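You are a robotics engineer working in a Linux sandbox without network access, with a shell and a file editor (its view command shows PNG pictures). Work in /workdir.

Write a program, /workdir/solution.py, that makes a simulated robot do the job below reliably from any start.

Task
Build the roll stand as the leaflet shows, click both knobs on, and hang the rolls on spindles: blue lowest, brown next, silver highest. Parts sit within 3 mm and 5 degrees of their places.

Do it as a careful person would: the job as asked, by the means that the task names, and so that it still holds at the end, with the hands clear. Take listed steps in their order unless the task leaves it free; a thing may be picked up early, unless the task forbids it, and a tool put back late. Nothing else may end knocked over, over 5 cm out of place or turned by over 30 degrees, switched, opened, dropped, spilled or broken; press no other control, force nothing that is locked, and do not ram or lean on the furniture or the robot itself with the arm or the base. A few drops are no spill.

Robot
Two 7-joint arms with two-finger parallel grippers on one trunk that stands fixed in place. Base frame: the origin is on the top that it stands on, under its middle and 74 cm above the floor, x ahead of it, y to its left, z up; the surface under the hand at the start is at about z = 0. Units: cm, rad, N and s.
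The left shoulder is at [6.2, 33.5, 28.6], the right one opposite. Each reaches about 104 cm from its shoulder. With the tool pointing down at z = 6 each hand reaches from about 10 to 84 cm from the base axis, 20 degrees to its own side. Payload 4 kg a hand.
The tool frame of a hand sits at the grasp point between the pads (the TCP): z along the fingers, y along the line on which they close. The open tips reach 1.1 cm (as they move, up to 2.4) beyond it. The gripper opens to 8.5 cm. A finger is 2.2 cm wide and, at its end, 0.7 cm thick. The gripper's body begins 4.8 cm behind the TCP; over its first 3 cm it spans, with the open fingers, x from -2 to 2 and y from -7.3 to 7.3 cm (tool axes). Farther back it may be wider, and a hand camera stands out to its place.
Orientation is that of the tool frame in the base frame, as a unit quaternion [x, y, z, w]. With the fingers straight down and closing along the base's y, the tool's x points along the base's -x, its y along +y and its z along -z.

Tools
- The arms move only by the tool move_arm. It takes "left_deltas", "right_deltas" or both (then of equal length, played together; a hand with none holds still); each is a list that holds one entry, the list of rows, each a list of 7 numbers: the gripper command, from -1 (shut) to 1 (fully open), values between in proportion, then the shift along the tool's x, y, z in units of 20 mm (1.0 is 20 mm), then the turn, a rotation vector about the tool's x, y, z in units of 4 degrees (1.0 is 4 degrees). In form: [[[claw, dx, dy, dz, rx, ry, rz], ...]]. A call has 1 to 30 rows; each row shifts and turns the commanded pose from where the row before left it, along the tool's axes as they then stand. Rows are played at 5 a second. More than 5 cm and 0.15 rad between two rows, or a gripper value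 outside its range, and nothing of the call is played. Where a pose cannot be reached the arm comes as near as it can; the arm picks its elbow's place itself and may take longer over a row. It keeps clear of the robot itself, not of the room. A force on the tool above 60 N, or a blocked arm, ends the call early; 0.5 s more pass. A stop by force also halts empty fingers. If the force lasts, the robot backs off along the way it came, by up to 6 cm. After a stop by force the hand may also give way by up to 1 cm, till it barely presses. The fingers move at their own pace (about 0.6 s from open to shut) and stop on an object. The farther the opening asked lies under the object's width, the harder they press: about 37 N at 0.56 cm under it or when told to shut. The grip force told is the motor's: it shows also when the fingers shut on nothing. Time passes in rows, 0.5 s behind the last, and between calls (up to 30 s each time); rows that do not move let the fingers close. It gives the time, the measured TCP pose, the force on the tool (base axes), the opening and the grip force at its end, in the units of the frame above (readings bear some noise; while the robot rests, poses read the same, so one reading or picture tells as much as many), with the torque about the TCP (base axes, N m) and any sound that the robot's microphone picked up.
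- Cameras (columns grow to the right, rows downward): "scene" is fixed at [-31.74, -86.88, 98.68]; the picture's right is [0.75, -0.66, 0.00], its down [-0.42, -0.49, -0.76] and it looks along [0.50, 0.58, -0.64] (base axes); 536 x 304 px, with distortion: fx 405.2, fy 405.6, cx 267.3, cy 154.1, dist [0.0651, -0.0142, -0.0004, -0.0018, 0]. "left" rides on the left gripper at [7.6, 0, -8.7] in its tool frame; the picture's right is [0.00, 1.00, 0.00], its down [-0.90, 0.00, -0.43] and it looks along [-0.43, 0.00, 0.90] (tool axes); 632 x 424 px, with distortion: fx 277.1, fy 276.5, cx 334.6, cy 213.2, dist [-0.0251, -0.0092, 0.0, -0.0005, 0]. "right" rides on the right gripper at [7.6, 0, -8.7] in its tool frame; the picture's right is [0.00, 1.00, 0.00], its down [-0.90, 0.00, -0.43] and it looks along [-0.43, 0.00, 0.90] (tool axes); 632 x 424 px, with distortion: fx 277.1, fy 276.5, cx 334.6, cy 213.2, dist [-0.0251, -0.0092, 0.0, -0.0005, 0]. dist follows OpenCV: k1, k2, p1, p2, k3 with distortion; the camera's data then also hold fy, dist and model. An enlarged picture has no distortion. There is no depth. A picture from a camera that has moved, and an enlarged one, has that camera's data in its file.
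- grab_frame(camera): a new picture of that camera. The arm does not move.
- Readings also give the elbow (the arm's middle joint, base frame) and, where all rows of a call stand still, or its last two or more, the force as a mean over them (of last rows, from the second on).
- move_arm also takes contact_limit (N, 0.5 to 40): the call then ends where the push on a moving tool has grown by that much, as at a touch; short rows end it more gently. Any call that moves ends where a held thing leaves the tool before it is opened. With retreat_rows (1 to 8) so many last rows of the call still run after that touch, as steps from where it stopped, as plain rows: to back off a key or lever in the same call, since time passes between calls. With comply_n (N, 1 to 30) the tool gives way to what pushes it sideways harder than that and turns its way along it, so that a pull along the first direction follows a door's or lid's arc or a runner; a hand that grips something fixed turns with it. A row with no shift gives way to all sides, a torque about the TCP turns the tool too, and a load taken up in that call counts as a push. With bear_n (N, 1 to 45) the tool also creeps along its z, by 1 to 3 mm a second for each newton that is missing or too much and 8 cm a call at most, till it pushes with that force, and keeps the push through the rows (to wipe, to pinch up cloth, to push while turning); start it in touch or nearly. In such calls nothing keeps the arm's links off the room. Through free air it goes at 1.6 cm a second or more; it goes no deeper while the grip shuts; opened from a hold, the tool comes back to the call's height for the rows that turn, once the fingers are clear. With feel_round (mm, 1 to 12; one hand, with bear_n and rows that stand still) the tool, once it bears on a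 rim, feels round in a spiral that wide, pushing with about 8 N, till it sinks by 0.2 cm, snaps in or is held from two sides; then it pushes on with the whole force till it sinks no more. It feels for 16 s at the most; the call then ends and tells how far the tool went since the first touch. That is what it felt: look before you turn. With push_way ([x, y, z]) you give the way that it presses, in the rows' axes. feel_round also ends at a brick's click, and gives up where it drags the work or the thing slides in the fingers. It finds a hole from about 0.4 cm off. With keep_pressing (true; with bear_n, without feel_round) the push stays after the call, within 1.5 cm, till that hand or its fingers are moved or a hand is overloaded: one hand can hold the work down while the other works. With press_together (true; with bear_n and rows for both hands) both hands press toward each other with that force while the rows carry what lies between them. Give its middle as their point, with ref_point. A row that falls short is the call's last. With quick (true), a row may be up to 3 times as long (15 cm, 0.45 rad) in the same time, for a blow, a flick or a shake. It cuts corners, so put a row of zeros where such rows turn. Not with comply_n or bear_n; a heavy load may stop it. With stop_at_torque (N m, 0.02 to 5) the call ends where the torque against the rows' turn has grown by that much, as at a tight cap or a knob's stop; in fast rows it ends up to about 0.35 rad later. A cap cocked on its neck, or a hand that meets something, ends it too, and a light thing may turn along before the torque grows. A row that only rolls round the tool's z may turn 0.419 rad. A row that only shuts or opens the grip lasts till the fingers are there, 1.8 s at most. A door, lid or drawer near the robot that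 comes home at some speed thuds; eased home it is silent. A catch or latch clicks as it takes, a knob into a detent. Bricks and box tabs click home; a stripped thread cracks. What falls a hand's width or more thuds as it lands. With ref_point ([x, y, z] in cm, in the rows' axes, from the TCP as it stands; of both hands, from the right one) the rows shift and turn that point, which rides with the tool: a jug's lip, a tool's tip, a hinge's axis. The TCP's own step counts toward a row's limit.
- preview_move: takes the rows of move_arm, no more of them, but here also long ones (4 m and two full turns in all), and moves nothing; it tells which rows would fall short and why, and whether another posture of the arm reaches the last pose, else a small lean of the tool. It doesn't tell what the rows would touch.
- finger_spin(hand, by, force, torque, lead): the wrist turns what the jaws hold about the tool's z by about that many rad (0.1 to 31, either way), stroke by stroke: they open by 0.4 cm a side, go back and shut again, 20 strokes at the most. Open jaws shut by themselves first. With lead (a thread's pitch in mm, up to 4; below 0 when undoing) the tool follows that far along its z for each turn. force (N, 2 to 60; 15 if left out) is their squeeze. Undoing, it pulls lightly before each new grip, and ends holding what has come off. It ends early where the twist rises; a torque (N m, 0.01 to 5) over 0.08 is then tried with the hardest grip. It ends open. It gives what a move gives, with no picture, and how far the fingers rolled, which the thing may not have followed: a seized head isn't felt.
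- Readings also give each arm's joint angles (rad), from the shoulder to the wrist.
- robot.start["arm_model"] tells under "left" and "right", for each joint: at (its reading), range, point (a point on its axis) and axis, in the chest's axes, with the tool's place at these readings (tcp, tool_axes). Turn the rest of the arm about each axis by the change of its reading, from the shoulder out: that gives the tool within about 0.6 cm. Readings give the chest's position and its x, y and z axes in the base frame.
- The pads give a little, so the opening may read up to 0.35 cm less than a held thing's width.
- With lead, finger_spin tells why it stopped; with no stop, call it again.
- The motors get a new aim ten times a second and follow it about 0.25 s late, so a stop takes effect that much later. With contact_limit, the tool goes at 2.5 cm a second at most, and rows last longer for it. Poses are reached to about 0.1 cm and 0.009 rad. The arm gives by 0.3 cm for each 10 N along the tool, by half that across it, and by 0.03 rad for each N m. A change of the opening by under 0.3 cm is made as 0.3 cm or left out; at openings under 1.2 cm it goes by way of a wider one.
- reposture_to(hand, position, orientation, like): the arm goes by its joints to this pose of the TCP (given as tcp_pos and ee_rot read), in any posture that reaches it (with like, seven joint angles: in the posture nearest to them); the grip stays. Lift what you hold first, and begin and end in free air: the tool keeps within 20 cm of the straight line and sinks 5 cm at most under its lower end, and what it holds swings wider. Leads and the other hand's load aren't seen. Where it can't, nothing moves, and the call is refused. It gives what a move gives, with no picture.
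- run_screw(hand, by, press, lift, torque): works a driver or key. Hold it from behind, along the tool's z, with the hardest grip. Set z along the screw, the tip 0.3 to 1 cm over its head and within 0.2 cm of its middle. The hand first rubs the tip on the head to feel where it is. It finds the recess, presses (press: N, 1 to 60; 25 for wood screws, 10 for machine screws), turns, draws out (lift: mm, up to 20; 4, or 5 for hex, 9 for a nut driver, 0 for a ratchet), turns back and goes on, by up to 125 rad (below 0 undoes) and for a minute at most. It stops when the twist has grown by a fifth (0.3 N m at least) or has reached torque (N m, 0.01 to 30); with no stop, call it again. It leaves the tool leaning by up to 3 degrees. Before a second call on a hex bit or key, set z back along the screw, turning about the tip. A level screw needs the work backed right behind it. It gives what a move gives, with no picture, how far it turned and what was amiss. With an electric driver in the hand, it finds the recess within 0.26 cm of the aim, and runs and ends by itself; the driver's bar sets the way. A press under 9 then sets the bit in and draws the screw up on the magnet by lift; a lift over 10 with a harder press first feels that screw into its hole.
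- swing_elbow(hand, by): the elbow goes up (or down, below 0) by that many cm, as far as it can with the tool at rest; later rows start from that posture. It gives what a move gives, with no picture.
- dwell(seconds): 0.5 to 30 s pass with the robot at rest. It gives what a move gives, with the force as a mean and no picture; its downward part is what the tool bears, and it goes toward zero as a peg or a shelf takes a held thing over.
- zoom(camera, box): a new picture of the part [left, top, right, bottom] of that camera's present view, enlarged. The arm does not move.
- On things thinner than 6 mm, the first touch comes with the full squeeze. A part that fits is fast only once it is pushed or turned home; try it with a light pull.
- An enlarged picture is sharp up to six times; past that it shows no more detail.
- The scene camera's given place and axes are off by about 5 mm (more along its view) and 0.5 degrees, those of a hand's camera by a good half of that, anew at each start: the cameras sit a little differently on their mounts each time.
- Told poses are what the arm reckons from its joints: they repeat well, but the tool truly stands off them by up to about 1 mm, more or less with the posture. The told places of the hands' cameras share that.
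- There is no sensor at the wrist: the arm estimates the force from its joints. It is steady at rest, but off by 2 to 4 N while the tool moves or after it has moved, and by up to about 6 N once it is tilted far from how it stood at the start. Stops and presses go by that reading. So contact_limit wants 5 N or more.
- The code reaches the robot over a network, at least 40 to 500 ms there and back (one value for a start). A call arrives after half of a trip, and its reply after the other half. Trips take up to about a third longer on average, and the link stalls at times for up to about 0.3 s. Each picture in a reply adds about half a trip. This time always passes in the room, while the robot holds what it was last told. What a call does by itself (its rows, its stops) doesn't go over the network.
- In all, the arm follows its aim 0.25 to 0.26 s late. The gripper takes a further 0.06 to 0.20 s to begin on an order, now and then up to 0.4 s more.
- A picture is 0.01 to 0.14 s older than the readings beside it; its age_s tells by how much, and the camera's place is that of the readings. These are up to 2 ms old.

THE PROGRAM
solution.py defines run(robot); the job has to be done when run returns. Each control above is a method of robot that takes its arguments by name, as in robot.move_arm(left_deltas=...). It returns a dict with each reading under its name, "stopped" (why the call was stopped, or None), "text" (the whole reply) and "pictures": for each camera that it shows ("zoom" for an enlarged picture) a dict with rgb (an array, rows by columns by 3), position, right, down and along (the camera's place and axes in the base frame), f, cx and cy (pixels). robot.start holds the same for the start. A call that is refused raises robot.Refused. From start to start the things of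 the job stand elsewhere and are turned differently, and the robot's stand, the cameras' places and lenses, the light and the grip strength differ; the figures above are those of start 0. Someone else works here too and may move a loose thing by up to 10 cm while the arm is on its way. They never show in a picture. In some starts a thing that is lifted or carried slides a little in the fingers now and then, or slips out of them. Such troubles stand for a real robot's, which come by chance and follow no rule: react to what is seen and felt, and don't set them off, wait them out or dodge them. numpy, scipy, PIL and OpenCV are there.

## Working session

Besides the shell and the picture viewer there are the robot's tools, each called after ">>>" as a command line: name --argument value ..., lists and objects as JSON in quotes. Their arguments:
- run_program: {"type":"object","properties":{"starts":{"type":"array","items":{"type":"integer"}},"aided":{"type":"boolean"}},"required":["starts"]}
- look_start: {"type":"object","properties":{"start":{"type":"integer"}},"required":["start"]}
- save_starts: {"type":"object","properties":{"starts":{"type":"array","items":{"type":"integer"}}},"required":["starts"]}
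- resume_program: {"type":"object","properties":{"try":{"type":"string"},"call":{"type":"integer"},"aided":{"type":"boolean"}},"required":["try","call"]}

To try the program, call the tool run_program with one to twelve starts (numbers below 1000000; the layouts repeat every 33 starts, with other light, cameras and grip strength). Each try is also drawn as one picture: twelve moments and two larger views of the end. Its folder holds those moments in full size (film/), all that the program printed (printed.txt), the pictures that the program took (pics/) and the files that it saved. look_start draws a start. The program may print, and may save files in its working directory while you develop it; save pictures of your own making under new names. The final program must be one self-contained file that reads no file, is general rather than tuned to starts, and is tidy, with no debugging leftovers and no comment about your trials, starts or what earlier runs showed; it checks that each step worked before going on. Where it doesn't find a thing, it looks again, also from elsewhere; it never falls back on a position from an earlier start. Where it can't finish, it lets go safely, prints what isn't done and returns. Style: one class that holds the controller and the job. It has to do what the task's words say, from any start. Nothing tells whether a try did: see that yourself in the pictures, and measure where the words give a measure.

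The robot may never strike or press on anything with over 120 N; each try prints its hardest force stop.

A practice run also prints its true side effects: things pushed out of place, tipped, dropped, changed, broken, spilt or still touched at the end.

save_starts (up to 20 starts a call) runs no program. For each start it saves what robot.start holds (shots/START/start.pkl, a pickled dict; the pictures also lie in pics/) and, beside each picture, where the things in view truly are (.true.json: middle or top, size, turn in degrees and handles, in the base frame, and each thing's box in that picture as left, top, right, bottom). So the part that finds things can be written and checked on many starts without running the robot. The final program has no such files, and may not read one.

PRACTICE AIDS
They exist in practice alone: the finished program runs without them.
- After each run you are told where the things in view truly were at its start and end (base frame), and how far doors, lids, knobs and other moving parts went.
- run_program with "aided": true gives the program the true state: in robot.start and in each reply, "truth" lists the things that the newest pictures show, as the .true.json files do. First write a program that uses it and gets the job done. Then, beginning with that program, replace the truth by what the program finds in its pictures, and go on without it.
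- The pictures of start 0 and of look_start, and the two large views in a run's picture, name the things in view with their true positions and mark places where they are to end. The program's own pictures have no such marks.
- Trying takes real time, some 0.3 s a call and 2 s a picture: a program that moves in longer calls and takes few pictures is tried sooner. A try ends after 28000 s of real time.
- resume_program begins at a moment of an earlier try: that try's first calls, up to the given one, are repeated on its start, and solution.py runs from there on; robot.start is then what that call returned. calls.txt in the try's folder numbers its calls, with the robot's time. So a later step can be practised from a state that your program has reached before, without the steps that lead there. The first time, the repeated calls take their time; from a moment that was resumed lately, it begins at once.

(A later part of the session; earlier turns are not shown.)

```bash
cd /workdir; cat dev/p2_arm.py
```

```text
class RollStand:
    """The robot's controller and the job."""

    def __init__(self, robot):
        self.robot = robot
        self.arms = {hand: self.arm_model(hand) for hand in HANDS}
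        self.joints, self.tool, self.width = {}, {}, {}
        self.read(robot.start)
        self.asked = {hand: OPEN for hand in HANDS}
        self.holds = {hand: [] for hand in HANDS}
        pictures = robot.start["pictures"]
        self.camera = {hand: inverse(self.tool[hand]) @ frame(*[pictures[hand][key] for key in ("right", "down", "position")])
                       for hand in HANDS}
        self.mount = {hand: np.eye(4) for hand in HANDS}
        self.white = {}
        self.heard = ""
        self.parts = {}
        self.fixtures = [self.new_part("mast foot", np.eye(4))]
        self.limits = [(Z, 19.0), (-X, -62.0), (-Y, -max(50.0, self.tool["left"][1, 3] + 9))]
        self.done = []

    @staticmethod
    def new_part(kind, pose, name=None):
        return Record(name=name or kind, kind=kind, shape=SHAPES[kind], pose=pose, grip=None, taken=None,
                      placed=False, lost=False)

    # ------------------------------------------------------------ the arms' model

    def arm_model(self, hand):
        """Joint axes and tool pose with all joints at zero, where the arm points straight up."""
        told = self.robot.start["arm_model"][hand]
        chest = shift(*self.robot.start["chest position"])
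        chest[:3, :3] = np.transpose(self.robot.start["chest axes"])
        points, axes = [], []
        for point, axis, at in zip(told["point"], unit(told["axis"]), told["at"]):
            points.append(moved(chest, np.array(point)))
            axes.append(chest[:3, :3] @ axis)
            chest = chest @ shift(*point) @ turn(axis, -np.degrees(at)) @ inverse(shift(*point))
        points, axes = np.array(points), np.array(axes)
        skew = np.zeros((7, 4, 4))
        skew[:, :3, :3] = np.cross(np.eye(3), axes[:, None])
        skew[:, :3, 3] = np.cross(points, axes)
        tool = chest @ frame(*told["tool_axes"][:2], told["tcp"])
        low, high = np.transpose(told["range"])
        return Record(points=np.c_[points, np.ones(7)], axes=axes, skew=skew, square=skew @ skew, tool=tool,
                      low=np.maximum(low + 0.06, [-9, -9, -9, 0.3, -9, -9, -9]), high=high - [.06, .06, .06, .03, .06, .04, .06])

    def forward(self, hand, joints):
        """The tool's pose, and a point on each joint's axis and its direction."""
        arm = self.arms[hand]
        links = np.eye(4) + np.sin(joints)[:, None, None] * arm.skew + (1 - np.cos(joints))[:, None, None] * arm.square
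        for k in range(1, 7):
            links[k] = links[k - 1] @ links[k]
        return (links[6] @ arm.tool, np.einsum("kij,kj->ki", links[:, :3], arm.points),
                np.einsum("kij,kj->ki", links[:, :3, :3], arm.axes))

    def follow(self, hand, joints, poses):
        """The postures that the arm takes along these poses, or None where a joint runs out."""
        arm, postures = self.arms[hand], []
        low, high = np.minimum(arm.low, joints), np.maximum(arm.high, joints)
        for pose in poses:
            joints = self.settle(hand, joints, pose)
            if joints is None or np.any(joints < low - 0.01) or np.any(joints > high + 0.01):
                return None
            postures.append(joints)
        return postures

    def settle(self, hand, joints, pose):
        """The posture at this pose that the least joint motion leads to."""
        for _ in range(8):
            tool, points, axes = self.forward(hand, joints)
            error = np.r_[(pose[:3, 3] - tool[:3, 3]) / 100, cv2.Rodrigues(pose[:3, :3] @ tool[:3, :3].T)[0][:, 0]]
            if norm(error) < 5e-4:
                return joints
            jacobian = np.vstack([np.cross(axes, tool[:3, 3] - points).T / 100, axes.T])
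            joints = joints + jacobian.T @ np.linalg.solve(jacobian @ jacobian.T + 1e-5 * np.eye(6), error)
        return None

    def postures(self, hand, pose):
        """Elbow-up postures at this pose, the easiest first."""
        arm = self.arms[hand]
        shoulder = np.r_[arm.points[0, :2], arm.points[1, 2]]
        upper, fore, last = np.diff([arm.points[1, 2], arm.points[3, 2], arm.points[5, 2], arm.tool[2, 3]])
        span = pose[:3, 3] - last * pose[:3, 2] - shoulder
        reach, along = norm(span), unit(span)
        if not 24 < reach < upper + fore - 0.7:
            return []
        foot = (upper ** 2 - fore ** 2 + reach ** 2) / (2 * reach)
        signs = np.sign(arm.axes.sum(1))

        def splits(rotation):
            first, second = np.arctan2(rotation[1, 2], rotation[0, 2]), np.arccos(np.clip(rotation[2, 2], -1, 1))
            third = np.arctan2(rotation[2, 1], -rotation[2, 0])
            return [(first, second, third), (first + np.pi, -second, third + np.pi)]

        found = []
        for swivel in (1, 15, -15, 35, -35, 55, -55):
            aside = turn(along, swivel)[:3, :3] @ unit(Z - along * along[2])
            to_elbow = foot * along + np.sqrt(upper ** 2 - foot ** 2) * aside
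            hinge = unit(np.cross(to_elbow, span))
            first = np.column_stack([np.cross(hinge, unit(to_elbow)), hinge, unit(to_elbow)])
            bend = angle(to_elbow, span - to_elbow)
            rest = (first @ turn(Y, bend)[:3, :3]).T @ pose[:3, :3] @ arm.tool[:3, :3].T
            for a, b in itertools.product(splits(first), splits(rest)):
                joints = (signs * np.r_[a, np.radians(bend), b] + np.pi) % (2 * np.pi) - np.pi
                if np.all(joints > arm.low - 0.05) and np.all(joints < arm.high + 0.05):
                    strain = abs(swivel) / 40 + 0.3 * np.sum(joints[[0, 2, 4]] ** 2) + 0.5 * norm(joints - self.joints[hand])
                    found.append((strain, joints))
        settled = [self.settle(hand, joints, pose) for _, joints in sorted(found, key=lambda item: item[0])[:7]]
        return [q for q in settled if q is not None and np.all(q > arm.low) and np.all(q < arm.high)]

    # ------------------------------------------------------------ room around the arms

    def arm_balls(self, hand, joints):
        """The upper arm and the forearm as rows of x, y, z and radius."""
        points = self.forward(hand, joints)[1]
        centres = np.vstack([np.linspace(points[1], points[3], 9)[2:], np.linspace(points[3], points[5], 8)[1:]])
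        return np.c_[centres, np.r_[np.full(6, 5.5), 7.0, np.full(6, 5.0), 6.0]]

    def trunk_balls(self):
        """The arms' columns and shoulders, and the mast."""
        balls = [(-0.27 * z, 0, 8 + z, 3.0) for z in range(0, 100, 4)]
        for arm in self.arms.values():
            x, y = arm.points[0, :2]
            balls += [(x, y, z, 4.8) for z in np.arange(0, 23, 2.0)] + [(x, y, 25.5, 5.8), (x, y, 29, 6.3)]
        return np.array(balls)

    def load_points(self, hand):
        """What this hand carries, as points in the tool's axes."""
        loads = [moved(part.grip, part.shape.points[::3]) for part in self.holds[hand]]
        return np.vstack(loads) if loads else np.zeros((0, 3))

    def coarse_balls(self, hand, joints):
        """An arm in this posture with its hand and its load, in a coarse form."""
        balls = hand_balls(round(self.width[hand], 1))
        fine = balls[:, 3] < 1
        load = self.load_points(hand)[::6]
        balls = np.vstack([balls[~fine], balls[fine][::7] + [0, 0, 0, 0.6], np.c_[load, np.ones(len(load))]])
        return np.vstack([self.arm_balls(hand, joints), carried(self.forward(hand, joints)[0], balls)])

    def obstacles(self, hand, without=(), alone=False):
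        """All that this hand has to keep clear of; alone leaves out the other arm."""
        things = [part for part in list(self.parts.values()) + self.fixtures
                  if part.grip is None and not any(part is left_out for left_out in without)]
        other = [] if alone else [self.coarse_balls(OTHER[hand], self.joints[OTHER[hand]]) + [0, 0, 0, 1.0]]
        return Record(things=things, balls=np.vstack([self.trunk_balls()] + other))

    def room(self, balls, obstacles):
        """The least distance between these balls and the obstacles."""
        centres, radii = balls[:, :3], balls[:, 3]
        least = min(np.min(centres @ normal - offset - radii) for normal, offset in self.limits)
        low, high = centres.min(0) - 12, centres.max(0) + 12
        for thing in obstacles.things:
            near = norm(centres - moved(thing.pose, thing.shape.middle)) - radii < thing.shape.radius + 4
            if near.any():
                least = min(least, np.min(distance(thing.shape, moved(inverse(thing.pose), centres[near])) - radii[near]))
        others = obstacles.balls[np.all((obstacles.balls[:, :3] > low) & (obstacles.balls[:, :3] < high), axis=1)]
        return min(least, apart(balls, others))

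    def hand_room(self, poses, opening, obstacles, load=None, enough=-np.inf):
        """The least room for the hand and its load over these poses; it gives up below enough."""
        balls = hand_balls(round(opening, 1))
        if load is not None and len(load):
            balls = np.vstack([balls, np.c_[load, np.zeros(len(load))]])
        least = np.inf
        for pose in poses:
            least = min(least, self.room(carried(pose, balls), obstacles))
            if least < enough:
                break
        return least

    def arm_room(self, hand, postures, obstacles):
        """The least room for the arm's links, and between the hand and its own upper arm."""
        least = np.inf
        for joints in postures:
            balls, tool = self.arm_balls(hand, joints), self.forward(hand, joints)[0]
            fist = moved(tool, np.array([[0, 0, 0], [0, 0, -6], [3, 0, -10], [0, 0, -14]]))
            least = min(least, self.room(balls[1:], obstacles), np.min(norm(fist[:, None] - balls[:5, :3])) - 12)
        return least

    def passable(self, hand, joints, stops, obstacles):
        """Whether the arm, in this posture at the first stop, can go on through all the others."""
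        rest = self.follow(hand, joints, line(stops, 3.0))
        return rest is not None and self.arm_room(hand, [joints] + rest[::-2], obstacles) > 1.0

    def posture_for(self, hand, stops, obstacles):
        return next((joints for joints in self.postures(hand, stops[0]) if self.passable(hand, joints, stops, obstacles)), None)

    # ------------------------------------------------------------ moving

    def read(self, reply):
        for hand in HANDS:
            self.joints[hand] = np.array(reply[hand + "_joint angles"])
            self.tool[hand] = shift(*reply[hand + "_tcp_pos"])
            self.tool[hand][:3, :3] = Rotation.from_quat(reply[hand + "_ee_rot"]).as_matrix()
            self.width[hand] = float(np.clip(reply[hand + "_grip_width"], 0, OPEN))
        self.reply = reply

    def carry_on(self, reply):
        """Takes in a reply, and moves what the hands hold along with them."""
        self.read(reply)
        self.heard += str(reply.get("heard", ""))
        for hand in HANDS:
            for part in self.holds[hand]:
                part.pose = self.tool[hand] @ part.grip
        for hand, load in self.holds.items():
            if load and (self.width[hand] < load[0].shape.width - 0.6 or reply[hand + "_grasp_force"] < 1.0):
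                for part in self.unload(hand):
                    part.lost = True
                raise Trouble(f"the {load[0].name} slipped out of the {hand} hand")
        return reply["stopped"]

    def unload(self, hand):
        load, self.holds[hand] = self.holds[hand], []
        for part in load:
            part.grip = None
        return load

    def rows(self, hand, poses):
        grip = 2 * self.asked[hand] / OPEN - 1
        steps = [gap(a, b) for a, b in zip([self.tool[hand]] + poses, poses)]
        return [[grip] + [float(v) for v in step / [2, 2, 2, 4, 4, 4]] for step in steps]

    def play(self, hand, poses, **options):
        """Moves the tool through the poses; gives why it was stopped, if it was."""
        for first in range(0, len(poses), 30):
            rows = self.rows(hand, poses[first:first + 30])
            stopped = self.carry_on(self.robot.move_arm(**{hand + "_deltas": [rows]}, **options))
            if stopped:
                return stopped
        return None

    def move(self, hand, *stops, step=3.0):
        """A move in free air along straight lines."""
        stopped = self.play(hand, line([self.tool[hand], *stops], step))
        if stopped or norm(gap(self.tool[hand], stops[-1])[:3]) > 1.0:
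            raise Trouble(f"the {hand} hand did not get there ({stopped})")

    def home_in(self, hand, pose):
        """A move, and then small ones until the tool stands right at the pose."""
        for _ in range(3):
            off = gap(self.tool[hand], pose)
            if norm(off[:3]) < 0.09 and norm(off[3:]) < 0.3:
                break
            self.move(hand, pose, step=2.0)

    def fingers(self, hand, opening):
        self.asked[hand] = float(np.clip(opening, 0, OPEN))
        self.play(hand, [self.tool[hand]])

    def sweep_is_clear(self, hand, a, b, obstacles, margin):
        """Whether the arm can swing by its joints from posture a to posture b."""
        count = int(np.abs(b - a).max() / 0.07) + 2
        postures = np.linspace(a, b, count)
        poses = [self.forward(hand, joints)[0] for joints in postures]
        places = np.array([pose[:3, 3] for pose in poses])
        if np.max(norm(places - np.linspace(places[0], places[-1], count))) > 14 or places[:, 2].min() < places[[0, -1], 2].min() - 3:
            return False
        opening, load = self.width[hand], self.load_points(hand)
        need = min(margin, self.hand_room([poses[0], poses[-1]], opening, obstacles, load) - 0.3)
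        middle_first = sorted(range(1, count - 1), key=lambda k: (k % 4 > 0, abs(k - count / 2)))
        if self.hand_room([poses[k] for k in middle_first], opening, obstacles, load, need) < need:
            return False
        return self.arm_room(hand, postures[::3], obstacles) > min(1.0, self.arm_room(hand, [a, b], obstacles) - 0.3)

    def route(self, hand, goal, margin):
        """Postures that lead from the present one to the goal by clear swings, or None."""
        obstacles, start = self.obstacles(hand), self.joints[hand]
        if self.sweep_is_clear(hand, start, goal, obstacles, margin):
            return [goal]
        nodes = [start, goal]
        for end in (start, goal):
            pose = self.forward(hand, end)[0]
            outward = unit((pose[:3, 3] - self.arms[hand].points[0, :3]) * [1, 1, 0])
            for way in (8 * Z, 16 * Z, 26 * Z, -10 * pose[:3, 2], 12 * Z + 10 * outward, 22 * Z + 14 * outward):
                postures = self.follow(hand, end, line([pose, shift(*way) @ pose]))
                nodes += postures[-1:] if postures else []
        for between in np.linspace(start, goal, 5)[1:-1]:
            pose = self.forward(hand, between)[0]
            for place in (np.r_[pose[:2, 3], 30.0], np.r_[pose[:2, 3], 40.0], np.r_[36.0, 0.5 * pose[1, 3], 36.0]):
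                postures = self.follow(hand, between, line([pose, shift(*(place - pose[:3, 3])) @ pose]))
                nodes += postures[-1:] if postures else []
        opening, load = self.width[hand], self.load_points(hand)
        nodes[2:] = [q for q in nodes[2:] if self.hand_room([self.forward(hand, q)[0]], opening, obstacles, load) > margin]

        def length(i, j):
            return norm((nodes[i] - nodes[j]) * [1, 2, 1, 2, 0.5, 1, 0.3])

        queue, reached = [(0.0, 0.0, [0])], set()
        while queue:
            _, cost, path = heapq.heappop(queue)
            last = path[-1]
            if last in reached or (last and not self.sweep_is_clear(hand, nodes[path[-2]], nodes[last], obstacles, margin)):
                continue
            if last == 1:
                return [nodes[k] for k in path[1:]]
            reached.add(last)
            for k in set(range(len(nodes))) - reached:
                total = cost + length(last, k) + 0.5
                heapq.heappush(queue, (total + length(k, 1), total, path + [k]))
        return None

    def curve(self, hand, a, b):
        """Tool poses, a row apart, along which the joints turn evenly from posture a to posture b."""
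        shares = np.linspace(0, 1, 25)
        poses = [self.forward(hand, a + share * (b - a))[0] for share in shares]
        ways = np.array([gap(*pair) for pair in zip(poses, poses[1:])])
        rows = np.r_[0, np.cumsum(np.maximum(norm(ways[:, :3]) / 3.6, norm(ways[:, 3:]) / 7) + 1e-6)]
        marks = np.r_[np.linspace(0.4, rows[-1] - 0.4, int(rows[-1]) + 2) if rows[-1] > 1 else [], rows[-1]]
        return [self.forward(hand, a + share * (b - a))[0] for share in np.interp(marks, rows, shares)]

    def reposture(self, hand, joints):
        if np.abs(self.joints[hand] - joints).max() < 0.1:
            return
        pose = self.forward(hand, joints)[0]
        try:
            stopped = self.carry_on(self.robot.reposture_to(hand=hand, position=pose[:3, 3].tolist(), like=joints.tolist(),
                                                            orientation=Rotation.from_matrix(pose[:3, :3]).as_quat().tolist()))
        except self.robot.Refused as refusal:
            raise Trouble(f"the {hand} arm cannot swing there ({refusal})") from None
        if stopped:
            raise Trouble(f"the {hand} arm was stopped on its way ({stopped})")

    def travel(self, hand, goal, stops=(), alone=False):
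        """Takes the arm to a posture, or one as good for going on through the stops, round whatever is in the way."""
        nodes = self.route(hand, goal, 3.0) or self.route(hand, goal, 1.2)
        if nodes is None:
            raise Trouble(f"no clear way for the {hand} arm")
        obstacles = self.obstacles(hand)
        for a, b in zip([self.joints[hand]] + nodes, nodes):
            poses = self.curve(hand, a, b)
            postures = self.follow(hand, self.joints[hand], poses)
            if postures is None or self.arm_room(hand, postures[::2], obstacles) < min(1.0, self.arm_room(hand, [a, b], obstacles) - 0.3):
                self.reposture(hand, a)
                self.reposture(hand, b)
            elif stopped := self.play(hand, poses):
                raise Trouble(f"the {hand} arm was stopped on its way ({stopped})")
        elbows = [self.forward(hand, joints)[1][3] for joints in (self.joints[hand], goal)]
        obstacles = self.obstacles(hand, alone=alone)
        if norm(elbows[0] - elbows[1]) > 14 or not self.passable(hand, self.joints[hand], [self.tool[hand], *stops], obstacles):
            self.reposture(hand, goal)

    def make_way(self, hand, postures):
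        """Takes the other arm aside, if it is low or near where this arm is going to be."""
        other, now = OTHER[hand], self.joints[OTHER[hand]]
        postures = list(np.linspace(self.joints[hand], postures[0], 4)[1:-1]) + list(postures)
        needed = np.vstack([self.coarse_balls(hand, joints) for joints in postures])
        present = apart(needed, self.coarse_balls(other, now)) if self.tool[other][2, 3] > 20 else -np.inf
        if present > 9:
            return
        wall, obstacles, choices = -self.limits[2][1], self.obstacles(other), []
        spots = [(x, y, 30) for x in (34, 22, 44) for y in ((wall - 17, wall - 26, wall - 36) if other == "left" else (-32, -44, -56, -66))]
        for spot, yaw in itertools.product(spots, (heading(-self.tool[other][:3, 0]), -90, 180, 90)):
            pose = shift(*spot) @ turn(Z, yaw) @ DOWN
            if self.hand_room([pose], self.width[other], obstacles, self.load_points(other)) > 3:
                for joints in self.postures(other, pose)[:2]:
                    free = apart(needed, self.coarse_balls(other, joints))
                    if free > present + 2 and self.arm_room(other, [joints], obstacles) > 2:
                        choices.append((2 * np.abs(joints - now).max() + 6 * max(abs(joints[6]) - 2.5, 0) - min(free, 14), joints))
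        self.travel_to_one(other, choices)

    def travel_to_one(self, hand, choices, before=None):
        """Takes the arm to the cheapest of these postures to which there is a way; tells whether it did."""
        for _, joints in sorted(choices, key=lambda choice: choice[0])[:5]:
            if before:
                before(hand, [joints])
            if self.route(hand, joints, 1.2):
                self.travel(hand, joints)
                return True
        return False

    def visit(self, hand, poses):
        """Takes the hand to one of these poses, an early one or one that is easy to get to; tells whether it did."""
        obstacles, choices = self.obstacles(hand, alone=True), []
        for rank, pose in enumerate(poses):
            if len(choices) < 4 and self.hand_room([pose], self.width[hand], obstacles, self.load_points(hand)) > 1.5:
                joints = self.posture_for(hand, [pose], obstacles)
                if joints is not None:
                    choices.append((0.3 * rank + np.abs(joints - self.joints[hand]).max() + 3 * max(abs(joints[6]) - 2.5, 0), joints))
        return self.travel_to_one(hand, choices, self.make_way)

    def go(self, hand, stops, without=()):
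        """Takes the hand to the first of the stops, in a posture that is good for the others."""
        posture = self.posture_for(hand, stops, self.obstacles(hand, without, alone=True))
        if posture is None:
            raise Trouble(f"the {hand} arm cannot reach there")
        self.make_way(hand, [posture] + self.follow(hand, posture, line(stops, 3.0))[::-4])
        self.travel(hand, posture, stops[1:])
```

```bash
cd /workdir; cat dev/p3_vision.py dev/p4_survey.py
```

```text
    # ------------------------------------------------------------ seeing

    def look(self, hand):
        return self.new_view(hand, self.robot.grab_frame(camera=hand)["pictures"][hand])

    def new_view(self, hand, picture):
        told = self.tool[hand] @ self.camera[hand]
        view = Record(hand=hand, told=told, pose=told @ self.mount[hand], dist=picture.get("dist", np.zeros(5)),
                      focal=np.array([picture["f"], picture.get("fy", picture["f"])]),
                      centre=np.array([picture["cx"], picture["cy"]]),
                      image=cv2.GaussianBlur(np.float32(picture["rgb"]), (0, 0), 0.6))
        view.screen = self.robot_depths(view)
        tints = np.log(cv2.GaussianBlur(view.image, (0, 0), 0.7) + 2)
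        view.tints = np.dstack([tints[..., 0] - tints[..., 1], tints[..., 2] - tints[..., 1], tints[..., 1]])
        if hand not in self.white:
            self.white[hand] = self.bench_tint(view)
        view.tints -= np.float32([*self.white[hand][:2], np.percentile(view.tints[::4, ::4, 2], 80)])
        return view

    def robot_depths(self, view):
        """At a quarter of the picture's size, how far off the robot itself blocks the view."""
        rows, columns = np.indices(np.array(view.image.shape[:2]) // 4 + 1)
        flat = (4 * np.dstack([columns, rows]) - view.centre) / view.focal
        rays = np.float32(unit(np.dstack([flat * (1 - view.dist[0] * np.sum(flat ** 2, -1, keepdims=True)), np.ones(rows.shape)])))
        depths = np.full(rows.shape, 1000, np.float32)
        other = OTHER[view.hand]
        body = hand_balls(round(self.width[other], 1))
        body = body[body[:, 3] > 1]
        balls = np.vstack([self.trunk_balls(), carried(self.tool[other], body)]
                          + [self.arm_balls(hand, self.joints[hand]) for hand in HANDS])
        for centre, radius in zip(moved(inverse(view.pose), balls[:, :3]), balls[:, 3]):
            if centre[2] > 0 and norm(centre) > radius + 2:
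                depths[rays @ np.float32(centre) > np.sqrt(centre @ centre - radius ** 2)] = centre[2]
        for hand in HANDS:
            palm = (1.7, [(3.4, -4.8), (3.4, -8.0), (0, -8.0), (0, -4.8)])
            for (half, corners), side in itertools.product(finger_pieces(round(self.width[hand], 1)) + [palm], (-1, 1)):
                corners = np.array([(x, side * y, z) for y, z in corners for x in (-half, half)])
                pixels, away = project(view, moved(self.tool[hand], corners))
                if away.min() > 0.5:
                    cv2.fillConvexPoly(depths, cv2.convexHull(np.int32(np.clip(pixels * 4, -1e5, 1e5))), 0.0, shift=4)
        return cv2.erode(depths, np.ones((3, 3)))

    @staticmethod
    def bench_tint(view):
        """The commonest light and nearly neutral tint where the bench top lies in the view."""
        points = np.array(list(itertools.product(np.arange(0, 50, 1.5), np.arange(-55, 55, 1.5), [0.0])))
        pixels, depths = project(view, points)
        tints = sample(view.tints, pixels)[in_sight(view, pixels, depths)]
        tints = tints[norm(tints[:, :2] - [0.08, -0.11]) < 0.22]
        tints = tints[tints[:, 2] > np.percentile(tints[:, 2], 55)]
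        near = norm((tints[:, None] - tints) / [0.03, 0.04, 0.2]) < 1
        return np.median(tints[near[np.argmax(near.sum(1))]], 0)

    @staticmethod
    def body(parts, spread, axes=None):
        """Parts that move as one, with their leeway along and about the given axes (else the bench's, turned with the part)."""
        if axes is None:
            pose = parts[0].pose
            ahead = pose[:3, 0] if abs(pose[2, 0]) < 0.7 else pose[:3, 1]
            axes = shift(*moved(pose, parts[0].shape.middle)) @ turn(Z, heading(ahead))
        return Record(parts=parts, spread=np.array(spread, float), axes=axes, went=np.zeros(6),
                      places=[inverse(axes) @ part.pose for part in parts])

    def traces(self, body, view, leeway):
        """For each part of the body that shows, its edges and the colour steps within the leeway of them."""
        for part in body.parts:
            edges = outline(part, view, self.parts.values())
            if len(edges.points) > 3:
                reach = np.clip(np.percentile(norm(leverage(edges, body.axes) * leeway), 80) * 2.5 + 3, 4, 45)
                yield edges, steps_across(view, edges, part.shape.colour, int(reach))

    @staticmethod
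    def nudge(body, step):
        body.went = gap(body.axes, body.axes @ motion(body.went) @ motion(step))
        for part, place in zip(body.parts, body.places):
            part.pose = body.axes @ motion(body.went) @ place

    @staticmethod
    def stacked(traces):
        """Offsets, weights and pixels per cm of all traces together."""
        most = max(places.shape[1] for _, (places, _) in traces)
        return ([np.vstack([np.pad(steps[k], ((0, 0), (0, most - steps[k].shape[1]))) for _, steps in traces]) for k in (0, 1)]
                + [np.concatenate([norm(edges.gain) for edges, _ in traces])])

    def snap(self, body, views, guesses=30):
        """Brings a body from anywhere within its leeway roughly onto its edges."""
        traces = [trace for view in views for trace in self.traces(body, view, body.spread)]
        if traces:
            slopes = np.vstack([leverage(edges, body.axes) for edges, _ in traces])
            firsts = np.random.default_rng(0).normal(size=(guesses, 6)) * body.spread * np.linspace(0, 1.3, guesses)[:, None]
            blur = 0.35 * np.median(norm(slopes * body.spread) / self.stacked(traces)[2])
            some = slice(None, None, len(slopes) // 400 + 1)
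            self.nudge(body, align(slopes[some], *[rows[some] for rows in self.stacked(traces)], firsts, -body.went,
                                   body.spread, blur * 0.7 ** np.arange(9)))

    def fit(self, bodies, views, loose=(), mounts=False, blurs=(0.15, 0.04)):
        """Lays the bodies exactly on their edges; loose views, and if asked the cameras' mounts, may give as well."""
        spread = np.concatenate([body.spread for body in bodies] + [[0.07] * 3 + [0.07] * 3] * len(loose)
                                + [[0.25, 0.25, 0.45] + [0.35] * 3] * 2 * mounts)
        given = np.zeros((len(loose), 6))
        for blur in blurs:
            traces, slopes = [], []
            for (b, body), view in itertools.product(enumerate(bodies), views):
                for edges, steps in self.traces(body, view, np.r_[[blur] * 3, 0, 0, 0]):
                    rows = np.zeros((len(edges.points), len(spread) // 6, 6))
                    rows[:, b] = leverage(edges, body.axes @ motion(body.went))
                    columns = [len(bodies) + k for k, other in enumerate(loose) if other is view]
                    rows[:, columns + [HANDS.index(view.hand) - 2] * mounts] = -leverage(edges, view.pose)[:, None]
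                    traces.append((edges, steps))
                    slopes.append(rows.reshape(len(rows), -1))
            if not traces:
                return
            went = np.concatenate([body.went for body in bodies] + list(given)
                                  + [gap(np.eye(4), self.mount[hand]) for hand in HANDS] * mounts)
            step = align(np.vstack(slopes), *self.stacked(traces), np.zeros((1, len(spread))), -went, spread,
                         blur * 0.7 ** np.arange(7)).reshape(-1, 6)
            for body, part_step in zip(bodies, step):
                self.nudge(body, part_step)
            given += step[len(bodies):len(bodies) + len(loose)]
            for hand, mount_step in zip(HANDS * mounts, step[-2:]):
                self.mount[hand] = self.mount[hand] @ motion(mount_step)
            for view in views:
                view.pose = view.told @ self.mount[view.hand]
            for view, offset in zip(loose, given):
                view.pose = view.pose @ motion(offset)

    def match(self, part, views, claims=None):
        """How well the part shows on all its sides where it is thought to be (0 to 1), and how many cm of edge are in sight."""
        hits, counts = np.zeros(8), np.zeros(8)
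        for k, view in enumerate(views):
            edges = outline(part, view, self.parts.values())
            if len(edges.points) > 3:
                places, weights = steps_across(view, edges, part.shape.colour, 4)
                width = np.hypot(1.0, 0.05 * norm(edges.gain))[:, None]
                hit = np.max(weights * np.exp(-0.5 * (places / width) ** 2), 1)
                if claims:
                    hit *= 1 - 0.7 * sample(claims[k], edges.pixels)
                outward = edges.gain @ self.body([part], 0).axes[:3, :3]
                sides = np.rint(np.arctan2(outward[:, 1], outward[:, 0]) * 4 / np.pi).astype(int) % 8
                hits += np.bincount(sides, hit * np.where(edges.rim, 1.0, 0.3), 8)
                counts += np.bincount(sides, np.where(edges.rim, 1.0, 0.3), 8)
        return (np.sum(np.sqrt(hits)) / (np.sum(np.sqrt(counts)) + 1)) ** 2, counts.sum() * part.shape.step

    def claimed(self, view, but):
        """A mask of the edges in the view that belong to known parts."""
        mask = np.zeros(view.image.shape[:2], np.float32)
        for part in self.parts.values():
            if part is not but:
                edges = outline(part, view, [other for other in self.parts.values() if other is not but])
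                along = edges.across[:, ::-1] * [1, -1] * norm(edges.gain)[:, None] * part.shape.step / 2
                cv2.polylines(mask, list(np.int32(np.rint(np.stack([edges.pixels - along, edges.pixels + along], 1)))), False, 1.0, 2)
        return mask

    def plan_view(self, part, views, cells, height):
        """Seen from above at this height: where the part's colour shows, and how strong and which way the edges run."""
        points = np.dstack([cells, np.full(cells.shape[:2], height)])
        total, count = np.zeros((3,) + cells.shape[:2], np.float32), np.zeros(cells.shape[:2], np.float32)
        for view in views:
            pixels, depths = project(view, points)
            taken = np.zeros(view.image.shape[:2], np.float32)
            for other in self.parts.values():
                corners, away = project(view, moved(other.pose, other.shape.points))
                if other is not part and other.shape.colour != "grey" and np.sum(away > 1) > 2:
                    cv2.fillConvexPoly(taken, cv2.convexHull(np.int32(corners[away > 1])), 1.0)
            free = in_sight(view, pixels, depths) & (sample(cv2.dilate(taken, np.ones((5, 5))), pixels) < 0.5)
            tints = sample(cv2.blur(view.tints, (2, 2)), pixels)
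            total += free * np.array([likeness(tints, part.shape.colour), *edge_field(tints * [2, 2, 1], 0.06)])
            count += free
        total[0] += 0.1 * 0.2
        return total / (count + 0.1)

    def candidates(self, part, rest, views, area, count):
        """The poses in the area at which the part, resting this way, gets the most votes from the views."""
        cells = np.dstack(np.meshgrid(*[np.arange(low - 18, high + 18, CELL) for low, high in area]))
        size = [fft.next_fast_len(n) for n in cells.shape[:2]]
        heights = moved(rest, part.shape.points)[:, 2]
        layers = np.linspace(heights.min(), heights.max(), 5 if np.ptp(heights) > 6 else 2)
        half = int(part.shape.radius / CELL) + 6
        patch = np.dstack(np.meshgrid(*[CELL / 3 * np.arange(-3 * half - 1, 3 * half + 2)] * 2))
        yaws = np.arange(0, 360 if part.kind == "panel" else 180, max(3, 30 / part.shape.radius))
        votes = np.zeros((len(yaws), size[0], size[1] // 2 + 1), np.complex64)
        for low, high in zip(layers, layers[1:]):
            fields = fft.rfft2(self.plan_view(part, views, cells, (low + high) / 2)[:3 if len(layers) == 2 else 1], size)
            foot = np.float32(np.any([distance(part.shape, moved(inverse(rest), np.dstack([patch, np.full(patch.shape[:2], z)]))) < 0.05
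                                      for z in np.linspace(low + 0.15, high - 0.15, 5)], 0))
            for k, yaw in enumerate(yaws):
                turned = cv2.warpAffine(foot, cv2.getRotationMatrix2D([3 * half + 1] * 2, -yaw, 1), foot.shape)
                inside = cv2.resize(turned, [2 * half + 1] * 2, interpolation=cv2.INTER_AREA)
                ring, sides = cv2.dilate(inside, np.ones((7, 7))) - inside, edge_field(inside[..., None], 0.3)
                kernels = [inside / inside.sum() - 0.6 * ring / ring.sum(), *sides / np.hypot(*sides).sum()]
                votes[k] += np.sum(fields * np.conj(fft.rfft2(np.float32(kernels[:len(fields)]), size)), 0)
        votes = np.roll(fft.irfft2(votes, size), (half, half), (1, 2))[:, :cells.shape[0], :cells.shape[1]]
        votes[:, np.any((cells < np.transpose(area)[0]) | (cells > np.transpose(area)[1]), -1)] = -9
        poses = []
        for _ in range(count):
            k, row, column = np.unravel_index(np.argmax(votes), votes.shape)
            poses.append(shift(*cells[row, column]) @ turn(Z, yaws[k]) @ rest)
            alike = abs(np.sin(np.radians(yaws - yaws[k]) * 180 / (yaws[-1] + yaws[1]))) < 1.5 / part.shape.radius
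            votes[alike] -= 9 * (norm(cells - cells[row, column]) < 2.2)
        return poses

    def find(self, part, views, rests, area):
        """Looks for the part all over the area; gives the match at the best place, where it leaves the part."""
        found, claims = [], [self.claimed(view, part) for view in views]
        for rest, spread in rests:
            for pose in self.candidates(part, rest, views, area, 12 if part.kind in ("panel", "silver") else 4):
                part.pose = pose
                self.snap(self.body([part], spread), views, 12)
                self.fit([self.body([part], spread)], views, blurs=(0.2,))
                score, seen = self.match(part, views, claims)
                found.append((score * min(1.0, seen / part.shape.radius / 2.5) * (not self.overlaps(part)), part.pose))
        score, part.pose = max(found, key=lambda item: item[0])
        return score

    def overlaps(self, part):
        """Whether the part would reach deep into the bench or into another part."""
        points = moved(part.pose, part.shape.points)
        return points[:, 2].min() < -0.7 or any(
            np.mean(distance(other.shape, moved(inverse(other.pose), points)) < -0.1) > 0.12
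            for other in self.parts.values() if other is not part and other.shape.colour != "grey")

    # ------------------------------------------------------------ finding the parts

    def glance(self, hand, target, reach, lean=0.0, yaws=None):
        """A view of the target from above, in a list that is empty if the hand cannot get there."""
        yaws = yaws or (-90, -60, -120, -30, -150, 90, 150, 30)
        if self.visit(hand, [viewpoint(target, reach + more, yaw, lean) for more in (0, 5) for yaw in yaws]):
            return [self.look(hand)]
        return []

    def lookouts(self):
        """Further places to look from: hand and point of the bench."""
        wall = -self.limits[2][1]
        return [("left", (16, min(wall - 14, 54), 0)), ("left", (18, 12, 0)), ("right", (16, -50, 0)), ("right", (18, -14, 0)),
                ("left", (42, wall - 26, 0)), ("right", (42, wall - 90, 0))]

    def locate(self, name, kind, views, area, lookouts):
        """Finds a part in the views, and takes more views from the lookouts until it is sure."""
        part = self.new_part(kind, np.eye(4), name)
        while (score := self.find(part, views[-7:], RESTS[kind], area)) < SURE[kind] and lookouts:
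            views += self.glance(*lookouts.pop(0), 44)
        print(name, round(score, 2), part.pose[:3, 3].round(1))  # DEV
        if score < 0.7 * SURE[kind]:
            raise Trouble(f"the {name} is nowhere to be seen")
        self.parts[name] = part
        return part

    def survey(self):
        """Finds all parts, and how the cameras sit on the hands."""
        views, near = [], []
        for hand, side in (("left", 1), ("right", -1)):
            views += self.glance(hand, (26, 29 * side, 0), 52, yaws=(-35, -60, -10, -90))
        base = self.locate("base", "base", views, [(15, 50), (-30, 40)], [("right", (32, -10, 0)), ("left", (32, 15, 0))])
        middle = base.pose[:3, 3] + BASE_TOP * Z
        self.limits[2] = (-Y, -middle[1] - 56)
        for hand, side in (("right", -1), ("left", 1)):
            near += self.glance(hand, middle, 33, 15, (-60, -40, -80)) + self.glance(hand, middle, 34, 5, (-170, -150, 170, -125))
            views += self.glance(hand, (35, middle[1] + 32 * side, 0), 47, yaws=(-150, -125, -100, 180))
        self.snap(self.body([base], FLAT), near)
        self.fit([self.body([base], STILL)], views + near, views + near, mounts=True, blurs=(0.6, 0.4, 0.2, 0.1))
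        lookouts, bench = self.lookouts(), [(-4, 52), (middle[1] - 62, middle[1] + 62)]
        for name in ("tie", "rail", "spindle 1", "spindle 2", "spindle 3", "blue", "brown", "panel 1", "panel 2"):
            self.locate(name, name.split()[0], views, bench, lookouts)
        self.fit([self.body([part], STILL) for part in self.parts.values() if part.kind not in SEATS], views + near, views + near, mounts=True)
        for name, side in (("left tray", 1), ("right tray", -1)):
            tray = self.locate(name, name, views, [(22, 45), sorted(middle[1] + side * np.array([20, 52]))], [])
            tray.pose = tray.pose @ turn(Z, -90 * round(heading(tray.pose[:3, 0]) / 90))
        for name in ("knob 1", "knob 2", "silver"):
            self.locate(name, name.split()[0], views, bench, lookouts)
        left, right = (self.parts[name].pose[:3, 3] for name in ("left tray", "right tray"))
        leaflet = unit(np.array([-26.5, 0, 19.3]))
        self.limits = [(Z, 0.0), (-X, -right[0] - 38), (-Y, -max((left[1] + right[1]) / 2 + 56, left[1] + 21)),
                       (leaflet, leaflet[0] * (right[0] + 15))]
```

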